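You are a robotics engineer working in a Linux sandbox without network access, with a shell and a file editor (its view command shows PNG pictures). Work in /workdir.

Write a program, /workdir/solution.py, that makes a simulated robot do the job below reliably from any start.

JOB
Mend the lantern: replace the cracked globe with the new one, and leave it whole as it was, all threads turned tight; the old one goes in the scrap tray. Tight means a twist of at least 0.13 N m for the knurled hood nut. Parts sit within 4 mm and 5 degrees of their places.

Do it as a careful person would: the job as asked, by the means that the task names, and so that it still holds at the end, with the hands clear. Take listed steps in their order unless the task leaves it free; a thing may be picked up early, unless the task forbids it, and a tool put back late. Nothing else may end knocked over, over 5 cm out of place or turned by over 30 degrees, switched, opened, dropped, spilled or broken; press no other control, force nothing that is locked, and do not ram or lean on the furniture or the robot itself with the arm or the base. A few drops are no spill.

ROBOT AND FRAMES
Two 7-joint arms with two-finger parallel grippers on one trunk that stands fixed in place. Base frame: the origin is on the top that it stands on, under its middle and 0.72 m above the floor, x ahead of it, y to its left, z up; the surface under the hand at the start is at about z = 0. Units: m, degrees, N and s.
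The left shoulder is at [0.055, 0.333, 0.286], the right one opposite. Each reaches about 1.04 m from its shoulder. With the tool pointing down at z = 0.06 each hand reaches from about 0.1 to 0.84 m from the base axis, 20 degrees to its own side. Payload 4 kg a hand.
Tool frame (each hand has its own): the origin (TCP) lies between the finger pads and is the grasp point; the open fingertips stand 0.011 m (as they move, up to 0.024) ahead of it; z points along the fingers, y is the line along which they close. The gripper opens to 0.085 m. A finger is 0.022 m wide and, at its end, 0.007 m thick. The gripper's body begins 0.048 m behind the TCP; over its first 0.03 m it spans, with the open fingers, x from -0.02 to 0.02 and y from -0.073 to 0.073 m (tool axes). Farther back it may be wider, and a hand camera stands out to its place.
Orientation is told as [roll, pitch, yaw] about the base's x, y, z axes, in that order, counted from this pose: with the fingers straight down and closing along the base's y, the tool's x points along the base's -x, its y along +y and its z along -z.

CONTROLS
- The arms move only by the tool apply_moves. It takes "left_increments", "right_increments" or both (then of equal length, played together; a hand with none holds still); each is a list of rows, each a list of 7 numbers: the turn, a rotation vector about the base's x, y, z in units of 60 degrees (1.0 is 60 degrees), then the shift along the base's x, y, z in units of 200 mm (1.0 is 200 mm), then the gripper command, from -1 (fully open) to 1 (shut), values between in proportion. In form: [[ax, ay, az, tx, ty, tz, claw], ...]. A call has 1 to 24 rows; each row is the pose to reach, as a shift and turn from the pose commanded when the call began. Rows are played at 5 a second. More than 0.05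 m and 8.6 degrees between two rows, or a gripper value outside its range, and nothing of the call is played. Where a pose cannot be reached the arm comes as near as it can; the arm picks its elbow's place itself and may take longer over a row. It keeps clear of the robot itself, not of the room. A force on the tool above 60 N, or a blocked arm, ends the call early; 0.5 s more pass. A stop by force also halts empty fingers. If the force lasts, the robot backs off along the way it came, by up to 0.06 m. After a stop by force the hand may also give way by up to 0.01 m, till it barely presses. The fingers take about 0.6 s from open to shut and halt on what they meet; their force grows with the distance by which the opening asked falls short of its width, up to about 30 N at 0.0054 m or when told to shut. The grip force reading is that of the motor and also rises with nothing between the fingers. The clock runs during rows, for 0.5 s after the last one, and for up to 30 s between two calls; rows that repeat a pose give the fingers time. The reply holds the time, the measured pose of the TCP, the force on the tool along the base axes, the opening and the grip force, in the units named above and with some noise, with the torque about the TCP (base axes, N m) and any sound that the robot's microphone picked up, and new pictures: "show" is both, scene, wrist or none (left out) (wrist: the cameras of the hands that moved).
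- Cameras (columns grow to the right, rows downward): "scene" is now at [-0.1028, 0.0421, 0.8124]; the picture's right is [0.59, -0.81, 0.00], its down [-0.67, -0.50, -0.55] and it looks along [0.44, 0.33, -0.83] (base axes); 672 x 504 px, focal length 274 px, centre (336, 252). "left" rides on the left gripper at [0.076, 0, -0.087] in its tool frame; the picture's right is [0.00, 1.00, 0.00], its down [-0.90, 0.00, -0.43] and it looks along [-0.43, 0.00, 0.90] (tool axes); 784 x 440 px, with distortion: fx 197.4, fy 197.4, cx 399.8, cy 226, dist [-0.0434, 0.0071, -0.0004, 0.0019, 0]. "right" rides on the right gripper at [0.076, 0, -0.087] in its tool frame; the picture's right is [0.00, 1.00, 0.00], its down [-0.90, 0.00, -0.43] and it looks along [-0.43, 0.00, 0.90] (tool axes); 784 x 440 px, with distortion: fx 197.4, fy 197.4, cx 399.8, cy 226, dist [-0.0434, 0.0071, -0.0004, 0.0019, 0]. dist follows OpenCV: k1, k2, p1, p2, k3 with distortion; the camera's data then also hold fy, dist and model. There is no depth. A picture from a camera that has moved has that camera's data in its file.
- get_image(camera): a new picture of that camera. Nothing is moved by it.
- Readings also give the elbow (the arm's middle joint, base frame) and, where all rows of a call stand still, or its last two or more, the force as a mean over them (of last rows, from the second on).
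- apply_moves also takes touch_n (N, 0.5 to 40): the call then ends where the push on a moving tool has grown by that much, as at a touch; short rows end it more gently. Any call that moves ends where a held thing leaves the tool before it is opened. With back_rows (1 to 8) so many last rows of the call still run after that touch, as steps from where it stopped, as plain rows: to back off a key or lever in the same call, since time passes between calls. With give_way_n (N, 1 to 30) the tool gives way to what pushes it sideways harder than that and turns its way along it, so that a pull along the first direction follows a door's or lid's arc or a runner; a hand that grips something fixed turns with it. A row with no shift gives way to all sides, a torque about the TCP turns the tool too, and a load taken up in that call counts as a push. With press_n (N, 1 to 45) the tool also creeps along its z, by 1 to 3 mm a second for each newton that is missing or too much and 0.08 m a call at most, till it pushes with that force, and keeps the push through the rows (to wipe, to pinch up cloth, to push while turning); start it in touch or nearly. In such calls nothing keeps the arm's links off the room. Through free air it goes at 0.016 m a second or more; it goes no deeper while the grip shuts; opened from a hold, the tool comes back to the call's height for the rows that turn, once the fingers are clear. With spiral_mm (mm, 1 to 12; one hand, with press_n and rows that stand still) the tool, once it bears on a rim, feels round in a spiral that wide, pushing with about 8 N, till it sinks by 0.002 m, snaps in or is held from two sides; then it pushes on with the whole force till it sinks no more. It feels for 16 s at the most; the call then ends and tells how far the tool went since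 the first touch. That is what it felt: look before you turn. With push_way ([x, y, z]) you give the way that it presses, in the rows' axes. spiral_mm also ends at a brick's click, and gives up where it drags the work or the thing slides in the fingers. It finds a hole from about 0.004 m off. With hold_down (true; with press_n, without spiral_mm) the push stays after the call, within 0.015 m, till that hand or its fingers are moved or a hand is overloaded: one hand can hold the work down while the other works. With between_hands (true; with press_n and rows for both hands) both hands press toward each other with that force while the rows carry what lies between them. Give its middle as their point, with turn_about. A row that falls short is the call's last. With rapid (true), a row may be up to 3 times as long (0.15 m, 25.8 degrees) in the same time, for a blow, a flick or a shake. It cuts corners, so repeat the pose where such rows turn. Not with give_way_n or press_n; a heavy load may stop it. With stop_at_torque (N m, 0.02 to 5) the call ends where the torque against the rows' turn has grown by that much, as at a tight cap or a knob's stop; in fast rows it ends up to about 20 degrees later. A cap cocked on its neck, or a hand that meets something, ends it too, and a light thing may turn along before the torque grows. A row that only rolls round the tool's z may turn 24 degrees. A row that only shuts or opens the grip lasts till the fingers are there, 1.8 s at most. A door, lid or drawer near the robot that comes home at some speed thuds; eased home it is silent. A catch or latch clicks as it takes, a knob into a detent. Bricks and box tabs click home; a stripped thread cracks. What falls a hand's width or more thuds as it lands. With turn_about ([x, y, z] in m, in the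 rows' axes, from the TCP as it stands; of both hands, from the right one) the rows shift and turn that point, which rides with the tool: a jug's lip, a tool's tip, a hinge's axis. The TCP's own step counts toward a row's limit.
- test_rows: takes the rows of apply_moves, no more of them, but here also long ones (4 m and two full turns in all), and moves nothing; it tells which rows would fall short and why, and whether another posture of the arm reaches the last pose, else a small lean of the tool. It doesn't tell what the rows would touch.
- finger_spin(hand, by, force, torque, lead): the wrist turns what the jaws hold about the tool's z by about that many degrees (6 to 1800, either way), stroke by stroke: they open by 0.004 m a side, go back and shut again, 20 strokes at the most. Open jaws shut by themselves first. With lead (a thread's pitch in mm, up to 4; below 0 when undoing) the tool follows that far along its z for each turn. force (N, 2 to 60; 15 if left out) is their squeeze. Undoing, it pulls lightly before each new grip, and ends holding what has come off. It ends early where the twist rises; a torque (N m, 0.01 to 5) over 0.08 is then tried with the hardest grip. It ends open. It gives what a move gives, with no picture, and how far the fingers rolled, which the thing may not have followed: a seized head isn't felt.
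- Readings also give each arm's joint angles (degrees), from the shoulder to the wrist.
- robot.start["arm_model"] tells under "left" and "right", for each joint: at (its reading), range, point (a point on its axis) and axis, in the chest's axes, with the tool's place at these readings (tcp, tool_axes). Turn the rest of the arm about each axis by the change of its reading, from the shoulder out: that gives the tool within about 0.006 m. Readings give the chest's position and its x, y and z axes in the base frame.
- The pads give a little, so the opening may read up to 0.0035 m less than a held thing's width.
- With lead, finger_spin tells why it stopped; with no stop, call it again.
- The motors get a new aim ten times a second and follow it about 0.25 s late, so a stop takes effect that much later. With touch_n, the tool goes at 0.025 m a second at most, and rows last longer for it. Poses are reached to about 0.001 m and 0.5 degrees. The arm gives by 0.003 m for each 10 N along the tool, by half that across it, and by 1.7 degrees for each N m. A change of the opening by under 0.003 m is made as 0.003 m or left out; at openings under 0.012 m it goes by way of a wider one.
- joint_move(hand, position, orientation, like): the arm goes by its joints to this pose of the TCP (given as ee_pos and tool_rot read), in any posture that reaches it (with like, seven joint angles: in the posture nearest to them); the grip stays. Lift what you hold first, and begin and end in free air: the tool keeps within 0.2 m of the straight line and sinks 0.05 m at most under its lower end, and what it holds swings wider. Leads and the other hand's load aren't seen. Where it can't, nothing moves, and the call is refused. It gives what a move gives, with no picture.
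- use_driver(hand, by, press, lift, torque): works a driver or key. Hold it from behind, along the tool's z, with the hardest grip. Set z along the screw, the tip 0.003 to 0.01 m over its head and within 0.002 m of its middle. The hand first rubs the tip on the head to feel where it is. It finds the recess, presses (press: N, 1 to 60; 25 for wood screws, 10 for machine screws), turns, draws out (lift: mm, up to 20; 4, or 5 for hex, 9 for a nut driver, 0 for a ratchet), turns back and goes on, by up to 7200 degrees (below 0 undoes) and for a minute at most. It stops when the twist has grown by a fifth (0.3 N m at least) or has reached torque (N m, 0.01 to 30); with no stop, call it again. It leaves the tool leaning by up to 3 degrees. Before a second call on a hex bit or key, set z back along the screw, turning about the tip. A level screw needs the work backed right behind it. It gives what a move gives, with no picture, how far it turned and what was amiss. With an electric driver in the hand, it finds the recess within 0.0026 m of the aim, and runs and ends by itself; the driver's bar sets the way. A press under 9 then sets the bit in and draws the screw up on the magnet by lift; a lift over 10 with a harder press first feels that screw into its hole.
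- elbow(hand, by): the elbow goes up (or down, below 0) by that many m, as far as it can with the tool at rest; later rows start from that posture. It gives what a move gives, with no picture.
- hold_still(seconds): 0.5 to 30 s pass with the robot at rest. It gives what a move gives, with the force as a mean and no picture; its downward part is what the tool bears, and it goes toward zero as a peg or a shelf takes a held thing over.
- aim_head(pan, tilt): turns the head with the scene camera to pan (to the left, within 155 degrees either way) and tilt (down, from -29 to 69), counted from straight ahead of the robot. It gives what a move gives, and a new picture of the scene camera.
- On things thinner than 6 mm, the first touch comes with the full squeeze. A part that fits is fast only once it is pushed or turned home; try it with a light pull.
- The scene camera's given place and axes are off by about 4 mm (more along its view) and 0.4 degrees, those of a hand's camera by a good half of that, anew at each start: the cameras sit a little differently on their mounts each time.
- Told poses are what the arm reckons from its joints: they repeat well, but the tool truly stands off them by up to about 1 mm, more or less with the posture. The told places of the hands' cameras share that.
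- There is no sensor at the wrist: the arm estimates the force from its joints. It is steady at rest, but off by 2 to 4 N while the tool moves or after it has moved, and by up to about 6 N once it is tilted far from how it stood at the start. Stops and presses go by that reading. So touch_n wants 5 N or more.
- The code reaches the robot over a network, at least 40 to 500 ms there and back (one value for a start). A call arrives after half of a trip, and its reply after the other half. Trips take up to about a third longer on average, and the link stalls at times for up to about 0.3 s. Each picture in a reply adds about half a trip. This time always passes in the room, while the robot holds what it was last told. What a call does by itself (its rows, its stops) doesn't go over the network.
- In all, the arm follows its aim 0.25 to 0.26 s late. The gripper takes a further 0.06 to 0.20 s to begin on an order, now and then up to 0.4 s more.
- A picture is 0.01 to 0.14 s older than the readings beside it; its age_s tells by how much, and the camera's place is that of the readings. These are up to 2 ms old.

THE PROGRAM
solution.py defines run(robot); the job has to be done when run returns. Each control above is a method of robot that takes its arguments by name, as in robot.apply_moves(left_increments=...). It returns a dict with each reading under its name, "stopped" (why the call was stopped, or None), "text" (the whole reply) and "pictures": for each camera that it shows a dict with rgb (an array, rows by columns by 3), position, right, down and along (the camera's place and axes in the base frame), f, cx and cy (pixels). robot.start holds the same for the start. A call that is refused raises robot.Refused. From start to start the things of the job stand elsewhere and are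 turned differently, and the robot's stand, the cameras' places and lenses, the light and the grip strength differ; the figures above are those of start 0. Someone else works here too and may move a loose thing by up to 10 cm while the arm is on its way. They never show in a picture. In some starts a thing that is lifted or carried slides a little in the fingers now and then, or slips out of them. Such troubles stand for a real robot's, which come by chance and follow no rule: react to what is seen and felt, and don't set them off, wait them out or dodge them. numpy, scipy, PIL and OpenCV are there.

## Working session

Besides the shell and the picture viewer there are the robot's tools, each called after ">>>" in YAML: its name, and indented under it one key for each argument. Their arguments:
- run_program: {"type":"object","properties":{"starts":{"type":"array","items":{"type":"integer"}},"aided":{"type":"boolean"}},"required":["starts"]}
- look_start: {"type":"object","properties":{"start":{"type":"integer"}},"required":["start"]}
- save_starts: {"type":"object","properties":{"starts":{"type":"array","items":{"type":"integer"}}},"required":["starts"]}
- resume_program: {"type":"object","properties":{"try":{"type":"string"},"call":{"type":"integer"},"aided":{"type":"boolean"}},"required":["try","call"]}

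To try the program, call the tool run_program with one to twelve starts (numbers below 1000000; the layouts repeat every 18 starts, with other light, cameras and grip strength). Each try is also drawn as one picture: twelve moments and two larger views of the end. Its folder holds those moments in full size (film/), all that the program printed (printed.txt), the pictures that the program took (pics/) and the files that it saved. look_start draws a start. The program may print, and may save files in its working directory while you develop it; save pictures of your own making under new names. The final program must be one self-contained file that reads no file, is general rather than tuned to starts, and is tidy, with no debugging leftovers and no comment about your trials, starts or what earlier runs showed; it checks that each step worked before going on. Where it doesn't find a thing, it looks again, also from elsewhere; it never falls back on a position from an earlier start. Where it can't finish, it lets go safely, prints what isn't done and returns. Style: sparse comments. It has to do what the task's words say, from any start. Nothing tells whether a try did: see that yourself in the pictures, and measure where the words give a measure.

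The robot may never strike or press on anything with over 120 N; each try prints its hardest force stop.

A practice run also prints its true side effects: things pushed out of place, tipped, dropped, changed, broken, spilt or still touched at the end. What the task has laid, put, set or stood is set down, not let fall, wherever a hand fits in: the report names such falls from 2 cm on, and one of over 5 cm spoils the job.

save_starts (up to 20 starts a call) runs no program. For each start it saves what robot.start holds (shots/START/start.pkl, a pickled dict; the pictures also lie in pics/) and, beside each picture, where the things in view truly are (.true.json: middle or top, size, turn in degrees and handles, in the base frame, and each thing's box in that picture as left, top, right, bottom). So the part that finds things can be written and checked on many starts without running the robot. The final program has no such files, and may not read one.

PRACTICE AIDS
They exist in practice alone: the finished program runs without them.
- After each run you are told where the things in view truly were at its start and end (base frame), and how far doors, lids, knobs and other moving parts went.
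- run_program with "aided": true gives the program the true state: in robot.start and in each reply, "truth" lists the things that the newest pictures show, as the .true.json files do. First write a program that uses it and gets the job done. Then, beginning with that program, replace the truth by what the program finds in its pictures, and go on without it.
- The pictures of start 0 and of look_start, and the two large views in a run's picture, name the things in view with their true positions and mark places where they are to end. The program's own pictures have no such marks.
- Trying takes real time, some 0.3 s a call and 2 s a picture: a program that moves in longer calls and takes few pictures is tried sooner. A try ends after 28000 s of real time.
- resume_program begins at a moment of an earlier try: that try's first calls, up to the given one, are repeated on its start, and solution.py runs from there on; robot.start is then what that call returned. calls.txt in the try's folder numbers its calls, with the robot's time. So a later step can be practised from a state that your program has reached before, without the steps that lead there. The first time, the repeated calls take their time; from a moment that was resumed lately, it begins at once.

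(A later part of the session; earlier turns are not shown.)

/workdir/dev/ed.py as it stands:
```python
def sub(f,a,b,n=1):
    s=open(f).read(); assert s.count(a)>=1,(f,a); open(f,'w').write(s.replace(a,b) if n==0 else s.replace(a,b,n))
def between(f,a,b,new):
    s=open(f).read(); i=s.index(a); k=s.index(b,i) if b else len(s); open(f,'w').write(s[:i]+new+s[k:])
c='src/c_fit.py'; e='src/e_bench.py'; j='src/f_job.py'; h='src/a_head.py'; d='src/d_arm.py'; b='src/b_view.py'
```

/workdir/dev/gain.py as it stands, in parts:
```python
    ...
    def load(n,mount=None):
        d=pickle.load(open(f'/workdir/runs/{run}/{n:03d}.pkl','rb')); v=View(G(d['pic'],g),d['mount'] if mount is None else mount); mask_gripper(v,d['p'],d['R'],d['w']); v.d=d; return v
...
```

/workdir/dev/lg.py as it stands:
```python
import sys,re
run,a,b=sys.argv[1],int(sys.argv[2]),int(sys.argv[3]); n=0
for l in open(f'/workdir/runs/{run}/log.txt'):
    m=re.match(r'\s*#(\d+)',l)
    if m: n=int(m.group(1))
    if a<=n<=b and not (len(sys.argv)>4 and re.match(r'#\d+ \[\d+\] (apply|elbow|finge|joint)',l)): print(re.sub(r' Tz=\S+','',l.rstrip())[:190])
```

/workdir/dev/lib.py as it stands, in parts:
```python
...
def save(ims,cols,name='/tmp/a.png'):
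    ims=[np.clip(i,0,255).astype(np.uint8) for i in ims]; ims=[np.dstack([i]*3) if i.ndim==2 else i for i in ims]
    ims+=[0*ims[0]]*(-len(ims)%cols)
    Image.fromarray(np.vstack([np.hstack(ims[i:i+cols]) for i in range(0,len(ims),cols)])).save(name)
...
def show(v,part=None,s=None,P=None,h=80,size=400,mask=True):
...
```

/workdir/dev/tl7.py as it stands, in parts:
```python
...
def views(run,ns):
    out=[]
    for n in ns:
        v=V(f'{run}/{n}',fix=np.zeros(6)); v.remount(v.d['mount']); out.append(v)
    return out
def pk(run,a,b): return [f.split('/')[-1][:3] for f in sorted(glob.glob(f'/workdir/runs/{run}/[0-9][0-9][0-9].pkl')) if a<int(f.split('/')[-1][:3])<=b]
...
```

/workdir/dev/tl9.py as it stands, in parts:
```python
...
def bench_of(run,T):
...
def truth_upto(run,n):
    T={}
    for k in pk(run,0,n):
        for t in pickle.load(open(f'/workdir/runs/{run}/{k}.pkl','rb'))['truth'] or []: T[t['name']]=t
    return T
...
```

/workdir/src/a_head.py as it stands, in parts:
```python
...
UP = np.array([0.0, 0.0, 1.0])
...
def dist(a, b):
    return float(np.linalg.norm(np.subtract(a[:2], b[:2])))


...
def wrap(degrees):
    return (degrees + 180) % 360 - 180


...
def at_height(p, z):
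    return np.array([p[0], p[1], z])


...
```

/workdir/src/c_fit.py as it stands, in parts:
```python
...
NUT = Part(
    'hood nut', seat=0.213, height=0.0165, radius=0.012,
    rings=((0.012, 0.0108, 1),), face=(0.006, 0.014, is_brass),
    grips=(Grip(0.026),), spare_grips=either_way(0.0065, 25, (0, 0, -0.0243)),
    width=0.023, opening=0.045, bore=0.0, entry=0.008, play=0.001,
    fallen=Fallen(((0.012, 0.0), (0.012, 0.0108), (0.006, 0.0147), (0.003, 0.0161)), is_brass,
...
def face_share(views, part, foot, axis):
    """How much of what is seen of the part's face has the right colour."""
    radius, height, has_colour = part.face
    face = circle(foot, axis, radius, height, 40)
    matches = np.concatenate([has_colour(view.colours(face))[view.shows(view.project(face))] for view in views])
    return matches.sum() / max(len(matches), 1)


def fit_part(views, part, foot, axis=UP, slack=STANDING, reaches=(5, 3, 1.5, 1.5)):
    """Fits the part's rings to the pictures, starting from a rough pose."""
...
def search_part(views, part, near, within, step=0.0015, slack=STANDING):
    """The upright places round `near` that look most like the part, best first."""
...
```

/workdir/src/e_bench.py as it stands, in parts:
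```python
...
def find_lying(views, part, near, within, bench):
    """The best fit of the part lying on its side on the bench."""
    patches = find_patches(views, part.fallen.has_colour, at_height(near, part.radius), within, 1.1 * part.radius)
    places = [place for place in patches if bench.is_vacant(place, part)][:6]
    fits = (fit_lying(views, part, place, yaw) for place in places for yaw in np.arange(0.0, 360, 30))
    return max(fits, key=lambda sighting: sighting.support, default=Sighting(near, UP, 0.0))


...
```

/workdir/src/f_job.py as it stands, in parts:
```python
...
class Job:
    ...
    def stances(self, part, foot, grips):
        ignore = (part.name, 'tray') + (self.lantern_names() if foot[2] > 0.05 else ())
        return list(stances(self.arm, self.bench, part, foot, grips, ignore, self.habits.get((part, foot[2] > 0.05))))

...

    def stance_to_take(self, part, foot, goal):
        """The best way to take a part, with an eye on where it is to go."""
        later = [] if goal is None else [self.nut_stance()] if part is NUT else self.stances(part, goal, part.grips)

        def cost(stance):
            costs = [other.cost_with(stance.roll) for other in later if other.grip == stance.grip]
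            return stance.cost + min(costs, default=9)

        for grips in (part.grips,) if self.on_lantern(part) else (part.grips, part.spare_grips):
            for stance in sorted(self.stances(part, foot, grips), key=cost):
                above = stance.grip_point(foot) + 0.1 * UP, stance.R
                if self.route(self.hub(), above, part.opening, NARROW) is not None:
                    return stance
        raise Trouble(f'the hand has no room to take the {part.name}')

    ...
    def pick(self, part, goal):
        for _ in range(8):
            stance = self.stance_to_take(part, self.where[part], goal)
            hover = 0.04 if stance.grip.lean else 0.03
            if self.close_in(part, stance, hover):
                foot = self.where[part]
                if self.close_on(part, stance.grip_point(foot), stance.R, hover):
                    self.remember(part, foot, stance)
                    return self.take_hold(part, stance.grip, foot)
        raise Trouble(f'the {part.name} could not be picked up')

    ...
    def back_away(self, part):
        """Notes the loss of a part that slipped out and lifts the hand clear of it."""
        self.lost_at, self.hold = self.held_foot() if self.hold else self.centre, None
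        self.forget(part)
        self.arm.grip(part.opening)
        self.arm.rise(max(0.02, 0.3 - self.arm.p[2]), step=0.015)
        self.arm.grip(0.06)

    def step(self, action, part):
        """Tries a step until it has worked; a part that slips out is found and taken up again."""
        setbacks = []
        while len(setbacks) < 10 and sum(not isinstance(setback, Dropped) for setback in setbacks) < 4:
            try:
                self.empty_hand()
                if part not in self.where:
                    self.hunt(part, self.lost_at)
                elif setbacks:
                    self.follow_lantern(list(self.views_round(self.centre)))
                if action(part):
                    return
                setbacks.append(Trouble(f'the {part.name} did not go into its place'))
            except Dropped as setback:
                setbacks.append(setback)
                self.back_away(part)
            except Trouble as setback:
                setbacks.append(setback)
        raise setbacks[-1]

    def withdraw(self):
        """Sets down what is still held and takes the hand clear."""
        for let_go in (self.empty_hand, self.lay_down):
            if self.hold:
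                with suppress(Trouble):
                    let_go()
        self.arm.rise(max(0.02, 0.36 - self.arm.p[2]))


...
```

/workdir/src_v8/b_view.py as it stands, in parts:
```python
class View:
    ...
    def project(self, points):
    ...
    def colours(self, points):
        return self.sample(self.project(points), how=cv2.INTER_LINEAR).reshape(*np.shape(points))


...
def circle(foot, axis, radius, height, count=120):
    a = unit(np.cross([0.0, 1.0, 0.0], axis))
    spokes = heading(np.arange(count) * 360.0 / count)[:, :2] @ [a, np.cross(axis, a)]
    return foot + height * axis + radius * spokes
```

>>> run_program:
  starts: [301,302,305,309,311,303,304,307]
  aided: true

```text
start 301: the program ran to its end; ended at 1206 s after 637 calls; force stops 0; side effects: none; picture: runs/037_start301/film.png
truly, at the start (base frame, m): globe middle [0.478, 0.337, 0.039], turned 114.0 degrees; globe guard middle [0.382, 0.212, 0.132], turned 45.0 degrees; lantern hood middle [0.382, 0.212, 0.195], turned 45.0 degrees; knurled hood nut middle [0.382, 0.212, 0.221], turned 45.0 degrees; cracked globe middle [0.382, 0.212, 0.129], turned 45.0 degrees; scrap top [0.184, -0.014, 0.004], turned 45.0 degrees; storm lantern middle [0.38, 0.21, 0.11], turned 45.0 degrees; lantern leaflet middle [0.28, 0.576, 0.133], turned 46.0 degrees; scrap tray middle [0.184, -0.014, 0.015], turned 45.0 degrees
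truly, at the end (base frame, m): globe middle [0.615, 0.502, 0.039], turned 40.0 degrees; globe guard middle [0.382, 0.211, 0.132], turned 44.0 degrees; lantern hood middle [0.383, 0.211, 0.195], turned 44.0 degrees; knurled hood nut middle [0.601, 0.431, 0.008], turned -24.0 degrees; cracked globe middle [0.382, 0.211, 0.129], turned 44.0 degrees; scrap top [0.184, -0.014, 0.004], turned 45.0 degrees; storm lantern middle [0.38, 0.21, 0.11], turned 44.0 degrees; lantern leaflet middle [0.28, 0.576, 0.133], turned 46.0 degrees
hift
  seen 6v tilt 90 yaw 88 s0.69 | true tilt 90 err [ 1.1  1.1 -0.5]
  turn
  seen 6v tilt 0 yaw -24 s0.57 | true tilt 180 err [ 1.   1.5 -1.1]
#462 [987] stand_up(new globe,[458.8,360.9,40.5]) -> [615.9,503.5,0.0]
#462 [987] hunt(new globe,[455.9,438.0,127.7]) -> None at [615.9,503.5,0.0]
== hood nut
#467 [997] close_in(hood nut,St(251,0.0,0),0.0300) -> False
#471 [1000] close_in(hood nut,St(251,0.0,0),0.0300) -> False
#475 [1003] close_in(hood nut,St(251,0.0,0),0.0300) -> False
#479 [1007] close_in(hood nut,St(251,0.0,0),0.0300) -> False
#483 [1010] close_in(hood nut,St(251,0.0,0),0.0300) -> False
#487 [1014] close_in(hood nut,St(251,0.0,0),0.0300) -> False
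#491 [1017] close_in(hood nut,St(251,0.0,0),0.0300) -> False
#495 [1021] close_in(hood nut,St(251,0.0,0),0.0300) -> False
TROUBLE the hood nut could not be picked up
#514 [1056] close_in(hood nut,St(251,0.0,0),0.0300) -> False
#518 [1060] close_in(hood nut,St(251,0.0,0),0.0300) -> False
#522 [1063] close_in(hood nut,St(251,0.0,0),0.0300) -> False
#526 [1067] close_in(hood nut,St(251,0.0,0),0.0300) -> False
#530 [1070] close_in(hood nut,St(251,0.0,0),0.0300) -> False
#534 [1074] close_in(hood nut,St(251,0.0,0),0.0300) -> False
#538 [1078] close_in(hood nut,St(251,0.0,0),0.0300) -> False
#542 [1082] close_in(hood nut,St(251,0.0,0),0.0300) -> False
TROUBLE the hood nut could not be picked up
#561 [1118] close_in(hood nut,St(251,0.0,0),0.0300) -> False
#565 [1122] close_in(hood nut,St(251,0.0,0),0.0300) -> False
#569 [1126] close_in(hood nut,St(251,0.0,0),0.0300) -> False
#573 [1129] close_in(hood nut,St(251,0.0,0),0.0300) -> False
#577 [1132] close_in(hood nut,St(251,0.0,0),0.0300) -> False
#581 [1136] close_in(hood nut,St(251,0.0,0),0.0300) -> False
#585 [1139] close_in(hood nut,St(251,0.0,0),0.0300) -> False
#589 [1143] close_in(hood nut,St(251,0.0,0),0.0300) -> False
TROUBLE the hood nut could not be picked up
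#608 [1179] close_in(hood nut,St(251,0.0,0),0.0300) -> False
#612 [1183] close_in(hood nut,St(251,0.0,0),0.0300) -> False
#617 [1188] close_in(hood nut,St(251,0.0,0),0.0300) -> False
#621 [1192] close_in(hood nut,St(251,0.0,0),0.0300) -> False
#625 [1195] close_in(hood nut,St(251,0.0,0),0.0300) -> False
#629 [1199] close_in(hood nut,St(251,0.0,0),0.0300) -> False
#633 [1202] close_in(hood nut,St(251,0.0,0),0.0300) -> False
#637 [1206] close_in(hood nut,St(251,0.0,0),0.0300) -> False
TROUBLE the hood nut could not be picked up
FAILED the hood nut could not be picked up [0.601, 0.431, 0.008] 0

start 302: the program ran to its end; ended at 394 s after 157 calls; force stops 0; side effects: none; picture: runs/037_start302/film.png
truly, at the start (base frame, m): globe middle [0.123, 0.169, 0.039], turned -58.0 degrees; globe guard middle [0.255, 0.283, 0.132], turned -135.0 degrees; lantern hood middle [0.255, 0.283, 0.195], turned -135.0 degrees; knurled hood nut middle [0.255, 0.283, 0.221], turned -135.0 degrees; cracked globe middle [0.255, 0.283, 0.129], turned -135.0 degrees; scrap top [0.453, 0.509, 0.004], turned -135.0 degrees; lantern leaflet middle [0.364, -0.035, 0.133], turned -126.0 degrees; storm lantern middle [0.256, 0.285, 0.11], turned -135.0 degrees
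truly, at the end (base frame, m): globe middle [0.089, 0.245, 0.04], turned -167.0 degrees; globe guard middle [0.255, 0.283, 0.132], turned -135.0 degrees; lantern hood middle [0.255, 0.283, 0.195], turned -135.0 degrees; knurled hood nut middle [0.255, 0.283, 0.221], turned -135.0 degrees; cracked globe middle [0.255, 0.283, 0.129], turned -135.0 degrees; scrap top [0.453, 0.509, 0.004], turned -135.0 degrees; lantern leaflet middle [0.364, -0.035, 0.133], turned -126.0 degrees; storm lantern middle [0.256, 0.285, 0.11], turned -135.0 degrees
== new globe
TROUBLE on purpose
  seen 4v tilt 90 yaw 103 s0.39 | true tilt 90 err [  2.8 -16.4   0.5]
  shift
TROUBLE the hand has no room to stand the new globe up
  seen 4v tilt 90 yaw 103 s0.38 | true tilt 90 err [  2.4 -15.2   0.5]
  shift
TROUBLE the hand has no room to stand the new globe up
  seen 4v tilt 90 yaw 103 s0.36 | true tilt 90 err [  2.9 -17.7   0.5]
  shift
TROUBLE the hand has no room to stand the new globe up
  seen 4v tilt 90 yaw 103 s0.41 | true tilt 90 err [  3.  -17.9   0.5]
  shift
TROUBLE the hand has no room to stand the new globe up
FAILED the hand has no room to stand the new globe up [0.089, 0.245, 0.04] 90

start 305: the program ran to its end; ended at 332 s after 135 calls; force stops 0; side effects: none; picture: runs/037_start305/film.png
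truly, at the start (base frame, m): globe middle [0.028, 0.15, 0.039], turned -144.0 degrees; globe guard middle [0.255, 0.283, 0.132], turned -135.0 degrees; lantern hood middle [0.255, 0.283, 0.195], turned -135.0 degrees; knurled hood nut middle [0.255, 0.283, 0.221], turned -135.0 degrees; cracked globe middle [0.255, 0.283, 0.129], turned -135.0 degrees; scrap top [0.453, 0.509, 0.004], turned -135.0 degrees; lantern leaflet middle [0.3, 0.005, 0.133], turned -122.0 degrees; scrap tray middle [0.453, 0.509, 0.015], turned -135.0 degrees; storm lantern middle [0.256, 0.285, 0.11], turned -135.0 degrees
truly, at the end (base frame, m): globe middle [0.087, 0.132, 0.039], turned -144.0 degrees; globe guard middle [0.255, 0.282, 0.132], turned -135.0 degrees; lantern hood middle [0.255, 0.282, 0.195], turned -135.0 degrees; knurled hood nut middle [0.46, 0.239, 0.008], turned -45.0 degrees; cracked globe middle [0.255, 0.282, 0.129], turned -135.0 degrees; scrap top [0.453, 0.509, 0.004], turned -135.0 degrees; storm lantern middle [0.257, 0.285, 0.11], turned -135.0 degrees; scrap tray middle [0.453, 0.509, 0.015], turned -135.0 degrees; lantern leaflet middle [0.3, 0.005, 0.133], turned -122.0 degrees
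== new globe
#48 [110] heard: thud
TROUBLE on purpose
#64 [140] hunt(new globe,[86.2,146.6,130.0]) -> None at [86.1,133.5,0.0]
== hood nut
TROUBLE on purpose
#135 [331] left hand out of reach, approached as far as the arm can: row 12 (row 12: joint 6 at its end (1 is at the shoulder); short by 0.003 m and 0.0 degrees)
TROUBLE the left arm fell short of a pose
FAILED the left arm fell short of a pose [0.46, 0.239, 0.008] 180

start 309: the program ran to its end; ended at 187 s after 84 calls; force stops 0; side effects: none; picture: runs/037_start309/film.png
truly, at the start (base frame, m): globe middle [0.153, 0.168, 0.039], turned 96.0 degrees; globe guard middle [0.255, 0.283, 0.132], turned -135.0 degrees; lantern hood middle [0.255, 0.283, 0.195], turned -135.0 degrees; knurled hood nut middle [0.255, 0.283, 0.221], turned -135.0 degrees; cracked globe middle [0.255, 0.283, 0.129], turned -135.0 degrees; scrap top [0.453, 0.509, 0.004], turned -135.0 degrees; lantern leaflet middle [0.396, -0.018, 0.133], turned -126.0 degrees; storm lantern middle [0.256, 0.285, 0.11], turned -135.0 degrees
truly, at the end (base frame, m): globe middle [0.044, 0.186, 0.041], turned 81.0 degrees; globe guard middle [0.255, 0.283, 0.132], turned -135.0 degrees; lantern hood middle [0.255, 0.283, 0.195], turned -135.0 degrees; knurled hood nut middle [0.255, 0.283, 0.221], turned -135.0 degrees; cracked globe middle [0.255, 0.283, 0.129], turned -135.0 degrees; scrap top [0.453, 0.509, 0.004], turned -135.0 degrees; lantern leaflet middle [0.396, -0.018, 0.133], turned -126.0 degrees; storm lantern middle [0.256, 0.285, 0.11], turned -135.0 degrees
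== new globe
#46 [95] heard: thud
TROUBLE on purpose
  seen 1v tilt 90 yaw -8 s0.47 | true tilt 90 err [ 1.2 -1.4 -0.5]
  shift
TROUBLE the hand has no room to stand the new globe up
  seen 1v tilt 90 yaw -8 s0.50 | true tilt 90 err [ 1.2 -1.5 -0.5]
  shift
TROUBLE the hand has no room to stand the new globe up
  seen 1v tilt 90 yaw -8 s0.50 | true tilt 90 err [ 1.  -1.4 -0.5]
  shift
TROUBLE the hand has no room to stand the new globe up
  seen 1v tilt 90 yaw -8 s0.49 | true tilt 90 err [ 0.8 -1.  -0.5]
  shift
TROUBLE the hand has no room to stand the new globe up
FAILED the hand has no room to stand the new globe up [0.044, 0.186, 0.041] 90

start 311: the program ran to its end; ended at 714 s after 335 calls; force stops 0; side effects: sl globe on the floor; picture: runs/037_start311/film.png
truly, at the start (base frame, m): globe middle [0.181, 0.296, 0.039], turned -3.0 degrees; globe guard middle [0.12, 0.12, 0.132], turned 90.0 degrees; lantern hood middle [0.12, 0.12, 0.195], turned 90.0 degrees; knurled hood nut middle [0.12, 0.12, 0.221], turned 90.0 degrees; cracked globe middle [0.12, 0.12, 0.129], turned 90.0 degrees; scrap top [0.14, -0.18, 0.004], turned 90.0 degrees
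truly, at the end (base frame, m): globe guard middle [0.12, 0.12, 0.132], turned 90.0 degrees; lantern hood middle [0.12, 0.12, 0.195], turned 90.0 degrees; knurled hood nut middle [0.301, -0.161, 0.008], turned 147.0 degrees; cracked globe middle [0.12, 0.12, 0.129], turned 90.0 degrees; scrap top [0.14, -0.18, 0.004], turned 90.0 degrees; storm lantern middle [0.12, 0.118, 0.11], turned 90.0 degrees
== new globe
#41 [83] heard: thud
TROUBLE on purpose
#58 [109] hunt(new globe,[174.1,279.3,99.0]) -> None at [189.2,312.0,0.0]
== hood nut
TROUBLE on purpose
  seen 5v tilt 0 yaw -1 s0.98 | true tilt 0 err [0.6 1.  0.2]
#167 [358] stand_up(hood nut,[258.4,-129.5,0.0]) -> [258.6,-130.0,0.0]
#167 [358] hunt(hood nut,[210.9,-72.4,76.2]) -> None at [258.6,-130.0,0.0]
== hood nut
#183 [383] left hand out of reach, approached as far as the arm can: row 7 (row 7: the arm would meet the robot's body; short by 0.0 m and 6.0 degrees)
TROUBLE the left arm fell short of a pose
== new globe
TROUBLE on purpose
#226 [461] heard: thud, thud
TROUBLE the new globe was not found standing upright
TROUBLE the new globe was not found standing upright
TROUBLE the new globe was not found standing upright
TROUBLE the new globe was not found standing upright
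FAILED the new globe was not found standing upright [-2.306, 3.282, -0.679] 90

start 303: the program ran to its end; ended at 320 s after 134 calls; force stops 0; side effects: none; picture: runs/037_start303/film.png
truly, at the start (base frame, m): globe middle [0.506, 0.205, 0.039], turned -22.0 degrees; globe guard middle [0.311, 0.142, 0.132], turned 45.0 degrees; lantern hood middle [0.311, 0.142, 0.195], turned 45.0 degrees; knurled hood nut middle [0.311, 0.142, 0.221], turned 45.0 degrees; cracked globe middle [0.311, 0.142, 0.129], turned 45.0 degrees; scrap top [0.113, -0.085, 0.004], turned 45.0 degrees; storm lantern middle [0.309, 0.14, 0.11], turned 45.0 degrees; lantern leaflet middle [0.356, 0.571, 0.133], turned 51.0 degrees
truly, at the end (base frame, m): globe middle [0.456, 0.17, 0.039], turned -13.0 degrees; globe guard middle [0.311, 0.142, 0.132], turned 44.0 degrees; lantern hood middle [0.311, 0.142, 0.195], turned 44.0 degrees; knurled hood nut middle [0.436, 0.416, 0.011], turned 179.0 degrees; cracked globe middle [0.311, 0.142, 0.129], turned 44.0 degrees; scrap top [0.113, -0.085, 0.004], turned 45.0 degrees; lantern leaflet middle [0.356, 0.571, 0.133], turned 51.0 degrees; storm lantern middle [0.309, 0.14, 0.11], turned 44.0 degrees
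== new globe
#43 [96] heard: thud
TROUBLE on purpose
#61 [127] hunt(new globe,[470.0,157.6,133.1]) -> None at [457.2,170.4,0.0]
== hood nut
TROUBLE on purpose
#134 [320] left hand out of reach, approached as far as the arm can: row 14 (row 14: joint 6 at its end (1 is at the shoulder); short by 0.007 m and 0.0 degrees)
TROUBLE the left arm fell short of a pose
FAILED the left arm fell short of a pose [0.436, 0.416, 0.011] 88

start 304: the program ran to its end; ended at 505 s after 211 calls; force stops 0; side effects: none; picture: runs/037_start304/film.png
truly, at the start (base frame, m): globe middle [0.463, 0.192, 0.039], turned -117.0 degrees; globe guard middle [0.311, 0.142, 0.132], turned 45.0 degrees; lantern hood middle [0.311, 0.142, 0.195], turned 45.0 degrees; knurled hood nut middle [0.311, 0.142, 0.221], turned 45.0 degrees; cracked globe middle [0.311, 0.142, 0.129], turned 45.0 degrees; scrap top [0.113, -0.085, 0.004], turned 45.0 degrees; storm lantern middle [0.309, 0.14, 0.11], turned 45.0 degrees; lantern leaflet middle [0.313, 0.582, 0.133], turned 51.0 degrees
truly, at the end (base frame, m): 
== new globe
TROUBLE on purpose
  seen 6v tilt 90 yaw 73 s0.81 | true tilt 90 err [ 0.6 -0.5 -0.5]
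  shift
  seen 6v tilt 90 yaw 73 s0.78 | true tilt 90 err [ 0.2 -0.2 -0.5]
  turn
  seen 6v tilt 0 yaw 19 s0.62 | true tilt 180 err [ 0.7 -0.5 -1.6]
#137 [312] stand_up(new globe,[448.8,167.9,40.5]) -> [525.6,218.5,0.0]
#137 [312] hunt(new globe,[464.3,238.9,106.0]) -> None at [525.6,218.5,0.0]
== hood nut
TROUBLE on purpose
#211 [504] left hand out of reach, approached as far as the arm can: row 6 (row 6: joint 6 at its end (1 is at the shoulder); short by 0.011 m and 1.0 degrees)
TROUBLE the left arm fell short of a pose
FAILED the left arm fell short of a pose [0.311, 0.142, 0.221] 0

start 307: the program ran to its end; ended at 947 s after 452 calls; force stops 0; side effects: none; picture: runs/037_start307/film.png
truly, at the start (base frame, m): globe middle [0.493, 0.244, 0.039], turned 142.0 degrees; globe guard middle [0.311, 0.142, 0.132], turned 45.0 degrees; lantern hood middle [0.311, 0.142, 0.195], turned 45.0 degrees; knurled hood nut middle [0.311, 0.142, 0.221], turned 45.0 degrees; cracked globe middle [0.311, 0.142, 0.129], turned 45.0 degrees; scrap top [0.113, -0.085, 0.004], turned 45.0 degrees; lantern leaflet middle [0.355, 0.539, 0.133], turned 58.0 degrees; storm lantern middle [0.309, 0.14, 0.11], turned 45.0 degrees
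truly, at the end (base frame, m): globe middle [0.437, 0.255, 0.039], turned 145.0 degrees; globe guard middle [0.311, 0.142, 0.132], turned 45.0 degrees; lantern hood middle [0.311, 0.142, 0.195], turned 45.0 degrees; knurled hood nut middle [0.57, 0.362, 0.011], turned 163.0 degrees; cracked globe middle [0.311, 0.142, 0.129], turned 45.0 degrees; scrap top [0.113, -0.085, 0.004], turned 45.0 degrees; lantern leaflet middle [0.355, 0.539, 0.133], turned 58.0 degrees; storm lantern middle [0.309, 0.14, 0.11], turned 45.0 degrees
== new globe
TROUBLE on purpose
#64 [129] hunt(new globe,[503.8,307.9,106.2]) -> None at [506.0,301.9,0.0]
== hood nut
TROUBLE on purpose
  seen 5v tilt 90 yaw 165 s0.37 | true tilt 88 err [ 0.6 -0.9  1. ]
  shift
  seen 5v tilt 90 yaw -76 s0.31 | true tilt 88 err [-0.3  0.2  1. ]
#195 [432] stand_up(hood nut,[581.6,545.5,0.0]) -> None
TROUBLE the hood nut was not found standing upright
  seen 5v tilt 90 yaw -72 s0.46 | true tilt 88 err [-0.1  0.9  1. ]
  turn
  seen 5v tilt 0 yaw 170 s0.84 | true tilt 0 err [ 0.3 -0.7 -0.5]
#263 [583] stand_up(hood nut,[650.1,464.5,0.0]) -> [650.3,465.3,0.0]
#263 [583] hunt(hood nut,[650.6,464.9,0.0]) -> None at [650.3,465.3,0.0]
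== hood nut
TROUBLE on purpose
  seen 5v tilt 0 yaw -60 s0.83 | true tilt 0 err [ 0.4 -0.8 -0.5]
#308 [672] stand_up(hood nut,[658.8,439.3,0.0]) -> [658.4,439.2,0.0]
#308 [672] hunt(hood nut,[671.2,445.1,75.9]) -> None at [658.4,439.2,0.0]
== new globe
#314 [681] close_in(new globe,St(256,35,0),0.0400) -> False
#317 [684] close_in(new globe,St(256,35,0),0.0400) -> False
#331 [704] heard: thud
TROUBLE on purpose
#350 [734] hunt(new globe,[462.0,261.2,148.4]) -> None at [436.1,254.3,0.0]
== hood nut
TROUBLE on purpose
  seen 5v tilt 90 yaw 40 s0.35 | true tilt 88 err [-0.  -1.2  1. ]
#395 [825] stand_up(hood nut,[482.7,414.2,0.0]) -> None
  seen 5v tilt 90 yaw 42 s0.40 | true tilt 88 err [ 0.6 -1.3  1. ]
  shift
  seen 6v tilt 0 yaw -6 s0.37 | true tilt 88 err [-1.2 -4.7  0.4]
#452 [946] stand_up(hood nut,[483.5,417.4,0.0]) -> [568.8,357.3,0.0]
#452 [946] hunt(hood nut,[649.7,407.3,84.8]) -> None at [568.8,357.3,0.0]
```

```bash
cd /workdir && python dev/lg.py 037_start301 455 480 | cut -c1-170
```

```text
#455 [973] apply l p=[616.5,504.1,200.5] r=[-0.1,9.5,87.3] F=[-0.7,2.1,0.8] w=85.3 q=[-39,51,-42,58,23,82,98]
#456 [975] elbow l p=[616.3,504.5,200.2] r=[0.2,9.7,87.5] F=[-1.1,0.9,-0.7] w=85.3 q=[-30,47,-19,58,4,80,108] left hand out of reach, approached as far as the arm can: ro
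#458 [977] apply l p=[615.0,503.9,198.3] r=[4.0,7.0,108.9] F=[0.3,2.9,-1.3] w=85.3 q=[-27,46,-13,59,2,80,88]
#459 [981] apply l p=[613.0,504.2,195.9] r=[-2.0,-3.8,-151.8] F=[-1.6,1.2,-0.1] w=85.3 q=[-11,45,13,60,-8,80,-6]
#460 [985] apply l p=[615.7,504.1,200.2] r=[0.0,10.1,-52.6] F=[-0.6,1.3,-1.4] w=85.3 q=[4,49,40,60,-19,82,-99]
#461 [987] elbow l p=[615.7,504.3,201.2] r=[0.1,10.0,-52.5] F=[-0.2,2.9,-1.1] w=85.3 q=[-2,46,23,60,-7,80,-107] left hand out of reach, approached as far as the arm can: 
#462 [987] stand_up(new globe,[458.8,360.9,40.5]) -> [615.9,503.5,0.0]
#462 [987] find_loose((V,V,V),new globe,[455.9,438.0,0.0]) -> [615.9,503.5,0.0]
#462 [987] hunt(new globe,[455.9,438.0,127.7]) -> None at [615.9,503.5,0.0]
#462 [987] stance_to_take(hood nut,[601.3,432.0,0.0],[382.8,212.4,213.0]) -> St(251,0.0,0)
#463 [992] apply l p=[615.6,504.2,201.0] r=[0.0,10.0,-52.5] F=[-0.2,3.0,-1.2] w=45.3 q=[-2,46,23,60,-7,80,-107]
#464 [995] apply l p=[601.1,432.3,125.8] r=[-0.1,0.1,-109.2] F=[0.6,1.6,0.6] w=45.3 q=[-9,42,3,79,-2,59,-58]
#465 [995] sight(hood nut,[601.3,432.0,0.0],0.1400) -> [601.5,432.0,0.0]
#466 [997] apply l p=[601.8,431.8,56.3] r=[0.3,-0.3,-109.2] F=[-0.4,0.3,0.8] w=45.3 q=[-9,48,3,83,-3,50,-57]
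#467 [997] sight(hood nut,[601.5,432.0,0.0],0.0200) -> None
#467 [997] close_in(hood nut,St(251,0.0,0),0.0300) -> False
#467 [997] stance_to_take(hood nut,[601.5,432.0,0.0],[382.8,212.4,213.0]) -> St(251,0.0,0)
#468 [998] apply l p=[601.1,432.4,125.3] r=[-0.1,0.1,-109.6] F=[-0.2,0.5,-1.4] w=45.3 q=[-9,42,4,79,-3,59,-58]
#469 [998] sight(hood nut,[601.5,432.0,0.0],0.1400) -> [601.5,432.3,0.0]
#470 [1000] apply l p=[601.7,432.5,56.4] r=[-0.1,0.1,-109.6] F=[-1.1,0.6,0.3] w=45.3 q=[-9,48,4,82,-3,50,-57]
#471 [1000] sight(hood nut,[601.5,432.3,0.0],0.0200) -> None
#471 [1000] close_in(hood nut,St(251,0.0,0),0.0300) -> False
#471 [1000] stance_to_take(hood nut,[601.5,432.3,0.0],[382.8,212.4,213.0]) -> St(251,0.0,0)
#472 [1001] apply l p=[601.4,432.0,126.5] r=[0.3,0.1,-109.1] F=[-0.3,1.7,-0.1] w=45.3 q=[-8,42,4,80,-4,58,-58]
#473 [1001] sight(hood nut,[601.5,432.3,0.0],0.1400) -> [601.3,432.4,0.0]
#474 [1003] apply l p=[600.9,432.1,55.1] r=[-0.1,-0.4,-109.1] F=[-1.6,3.0,-0.6] w=45.3 q=[-9,48,4,82,-4,50,-57]
#475 [1003] sight(hood nut,[601.3,432.4,0.0],0.0200) -> None
#475 [1003] close_in(hood nut,St(251,0.0,0),0.0300) -> False
#475 [1003] stance_to_take(hood nut,[601.3,432.4,0.0],[382.8,212.4,213.0]) -> St(251,0.0,0)
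#476 [1005] apply l p=[601.3,432.5,126.0] r=[-0.1,0.2,-109.5] F=[1.5,2.3,-2.4] w=45.3 q=[-8,42,5,79,-4,59,-57]
#477 [1005] sight(hood nut,[601.3,432.4,0.0],0.1400) -> [601.4,431.9,0.0]
#478 [1007] apply l p=[602.0,432.2,55.7] r=[-0.1,0.1,-109.5] F=[-1.5,1.5,-0.1] w=45.3 q=[-9,48,4,82,-3,50,-57]
#479 [1007] sight(hood nut,[601.4,431.9,0.0],0.0200) -> None
#479 [1007] close_in(hood nut,St(251,0.0,0),0.0300) -> False
#479 [1007] stance_to_take(hood nut,[601.4,431.9,0.0],[382.8,212.4,213.0]) -> St(251,0.0,0)
#480 [1008] apply l p=[600.6,431.9,126.4] r=[0.2,-0.1,-109.2] F=[-1.0,1.6,-0.5] w=45.3 q=[-8,42,4,80,-4,59,-57]
```

```bash
cd /workdir && cat > /tmp/s.py <<'E'
import sys; sys.argv=sys.argv[:1]
exec(open('/workdir/dev/tl9.py').read())
run='037_start301'; vs=views(run,['465','467','471']); c=np.array([.6015,.432,0])
ims=[]
for v in vs:
    S=search_part([v],NUT,c,.02); print([(s.foot*1e3,round(s.support,2)) for s in S[:2]])
    s=fit_part([v],NUT,c); print(s.foot*1e3,s.support,face_share([v],NUT,c,UP), v.colours(circle(c,UP,.006,.014,6)).astype(int).tolist())
    ims.append(show(v,NUT,s,h=40,size=400,mask=False))
save(ims,3)
E
python /tmp/s.py
```

```text
[(array([601.55, 431.98,  -0.03]), 1.0)]
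[601.55 431.98  -0.03] 1.0 1.0 [[199, 154, 70], [200, 154, 68], [221, 174, 82], [209, 162, 75], [181, 140, 63], [181, 140, 61]]
[(array([601.44, 432.72,  -0.17]), 0.0)]
[601.48 432.74  -0.17] 0.0 0.025 [[135, 126, 102], [148, 137, 105], [153, 141, 107], [161, 151, 124], [174, 164, 139], [176, 166, 139]]
[(array([601.72, 432.61,  -0.03]), 0.0)]
[601.73 432.58  -0.03] 0.0 0.0 [[153, 144, 118], [167, 154, 117], [170, 157, 120], [189, 176, 143], [209, 193, 156], [205, 190, 155]]
```

View /tmp/a.png

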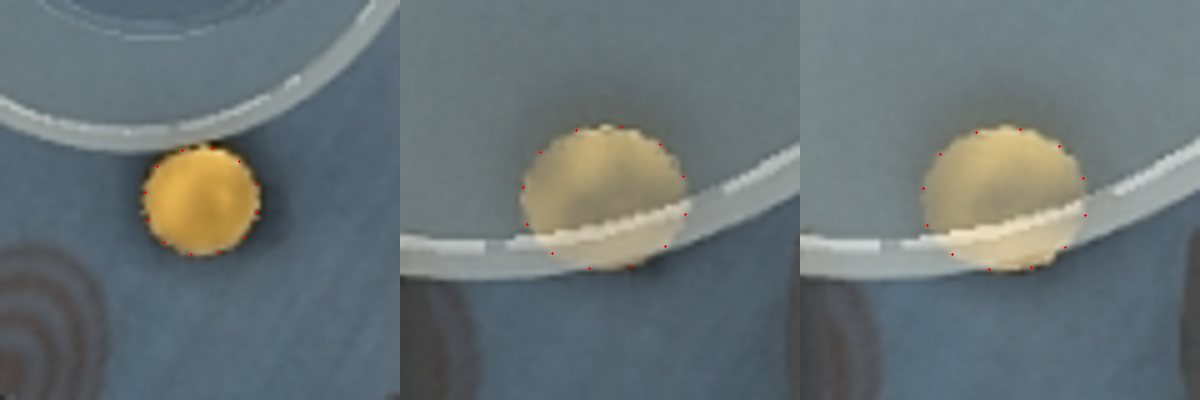

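```bash
cd /workdir && python - <<'E'
exec(open('/workdir/dev/ed.py').read())
sub(j,'''    def stance_to_take(self, part, foot, goal):
        """The best way to take a part, with an eye on where it is to go."""''','''    def stance_to_take(self, part, foot, goal, shunned):
        """The best way to take a part, with an eye on where it is to go, and turned away from `shunned` stances."""''')
sub(j,'''            return stance.cost + min(costs, default=9)
''','''            alike = sum(abs(wrap(stance.yaw - other.yaw)) < 50 for other in shunned)
            return stance.cost + min(costs, default=9) + 5 * alike
''')
sub(j,'''        for _ in range(8):
            stance = self.stance_to_take(part, self.where[part], goal)
''','''        tried = []
        for _ in range(8):
            stance = self.stance_to_take(part, self.where[part], goal, tried[2:])
            tried.append(stance)
''')
sub(j,'''                self.back_away(part)
''','''                with suppress(Trouble):
                    self.back_away(part)
''')
E
cat > dev/tl11.py <<'E'
import sys; _a=sys.argv; sys.argv=_a[:1]
exec(open('/workdir/dev/tl9.py').read())
def close_sets(pref):
    out=[]
    for run in sorted(glob.glob('/workdir/runs/'+pref+'*')):
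        run=run.split('/')[-1]; cur=[]; last=None
        for k in pk(run,0,9999):
            d=pickle.load(open(f'/workdir/runs/{run}/{k}.pkl','rb'))
            t=[t for t in d['truth'] or [] if t['name']=='knurled hood nut']
            ok='p' in d and abs(d['p'][2]-.2)<.008
            if ok and (not cur or int(k)-int(cur[-1])<8): cur.append(k); last=t[0] if t else last
            else:
                if len(cur)>=2 and last and 0<last['centre'][2]<.02: out.append((run,cur,last))
                cur=[k] if ok else []; last=None
        if len(cur)>=2 and last and 0<last['centre'][2]<.02: out.append((run,cur,last))
    return [(r,c[-6:],t) for r,c,t in out if min(dist(v.d['p'],t['centre']) for v in views(r,c[-6:]))<.06]
if len(_a)>1:
    S=close_sets('03[67]'); pickle.dump(S,open('/tmp/close.pk','wb'))
    for run,ns,t in S:
        vs=views(run,ns); c=np.array(t['centre']); B=bench_of(run,truth_upto(run,int(ns[-1]))); B.posts.pop('hood nut',None)
        up=search_part(vs,NUT,at_height(c,0),.06); ly=find_lying(vs,NUT,at_height(c,0),.15,B)
        print(run,ns[-1],len(vs),'tilt',t['tilt'],'up',round(up[0].support,2) if up else None,'lying',round(ly.support,2),round(face_share(vs,NUT,ly.foot,ly.axis),2),'err',round(1e3*dist(ly.foot+ly.axis*.008,c),1))
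E
python dev/tl11.py x
```

```text
036_start300 467 5 tilt 88 up 0.4 lying 0.62 1.0 err 1.4
036_start300 493 6 tilt 88 up 0.36 lying 0.54 1.0 err 0.4
036_start300 521 6 tilt 0 up 0.84 lying 0.42 0.86 err 3.6
036_start305 159 5 tilt 0 up 0.82 lying 0.56 1.0 err 2.7
036_start305 198 3 tilt 88 up 0.41 lying 0.55 0.94 err 5.1
036_start305 221 3 tilt 88 up 0.47 lying 0.56 0.98 err 5.3
036_start305 243 3 tilt 88 up 0.49 lying 0.63 1.0 err 5.3
036_start305 265 3 tilt 88 up 0.43 lying 0.46 1.0 err 3.6
036_start311 182 5 tilt 88 up 0.3 lying 0.68 1.0 err 1.1
036_start311 207 5 tilt 88 up 0.28 lying 0.54 0.93 err 0.8
036_start311 235 5 tilt 0 up 0.94 lying 0.57 0.98 err 3.1
036_start314 176 6 tilt 150 up 0.5 lying 0.36 0.82 err 6.4
036_start314 213 6 tilt 164 up 0.64 lying 0.37 0.81 err 5.5
036_start314 250 6 tilt 165 up 0.68 lying 0.35 0.71 err 5.1
036_start314 286 6 tilt 168 up 0.69 lying 0.39 0.86 err 3.9
036_start322 198 6 tilt 180 up 0.92 lying 0.44 1.0 err 2.9
036_start322 224 6 tilt 88 up 0.28 lying 0.46 1.0 err 0.5
036_start322 250 6 tilt 0 up 0.92 lying 0.42 0.92 err 2.8
036_start322 296 6 tilt 88 up 0.34 lying 0.46 0.97 err 0.5
036_start322 326 6 tilt 88 up 0.26 lying 0.42 1.0 err 0.9
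036_start322 350 6 tilt 0 up 0.91 lying 0.41 0.9 err 3.2
036_start322 432 6 tilt 88 up 0.36 lying 0.52 1.0 err 1.1
036_start322 462 5 tilt 88 up 0.31 lying 0.5 1.0 err 1.2
036_start322 486 5 tilt 0 up 0.94 lying 0.54 0.94 err 3.1
037_start301 161 6 tilt 88 up 0.37 lying 0.55 1.0 err 2.3
037_start301 186 6 tilt 88 up 0.29 lying 0.53 1.0 err 2.9
037_start301 212 6 tilt 0 up 0.87 lying 0.46 0.89 err 4.7
037_start301 321 6 tilt 88 up 0.33 lying 0.53 1.0 err 2.1
037_start301 350 6 tilt 0 up 0.87 lying 0.44 0.91 err 4.6
037_start301 406 6 tilt 0 up 0.87 lying 0.46 0.94 err 2.8
037_start307 169 5 tilt 88 up 0.26 lying 0.35 0.75 err 1.2
037_start307 195 5 tilt 88 up 0.28 lying 0.31 0.67 err 0.6
037_start307 239 5 tilt 88 up 0.32 lying 0.45 0.92 err 1.1
037_start307 263 5 tilt 0 up 0.85 lying 0.41 0.82 err 3.6
037_start307 308 5 tilt 0 up 0.83 lying 0.43 0.78 err 4.0
037_start307 395 5 tilt 88 up 0.32 lying 0.36 0.79 err 1.4
037_start307 425 5 tilt 88 up 0.36 lying 0.4 0.68 err 1.6
037_start307 452 6 tilt 88 up 0.39 lying 0.35 0.64 err 1.4
037_start311 167 5 tilt 0 up 0.98 lying 0.53 1.0 err 3.1
```

```bash
cd /workdir && cat > /tmp/s.py <<'E'
import sys; sys.argv=sys.argv[:1]
exec(open('/workdir/dev/tl11.py').read())
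S=pickle.load(open('/tmp/close.pk','rb')); ims=[]
for run,ns,t in S:
    if (run,ns[-1]) in (('037_start307','195'),('037_start307','452'),('036_start305','198')):
        vs=views(run,ns); c=np.array(t['centre']); B=bench_of(run,truth_upto(run,int(ns[-1])))
        s=find_lying(vs,NUT,at_height(c,0),.15,B)
        for v in (vs+vs)[:5]:
            im=show(v,P=c,h=18,size=252,mask=False); u=v.project(c).round()
            for r,z in NUT.fallen.outline:
                for p in (v.project(circle(s.foot,s.axis,r,z,16))-u+18.5)*7-.5: cv2.circle(im,tuple(p.round().astype(int)),1,(255,0,0),-1)
            ims.append(im)
save(ims,5)
E
python /tmp/s.py
```

```text
(no output)
```

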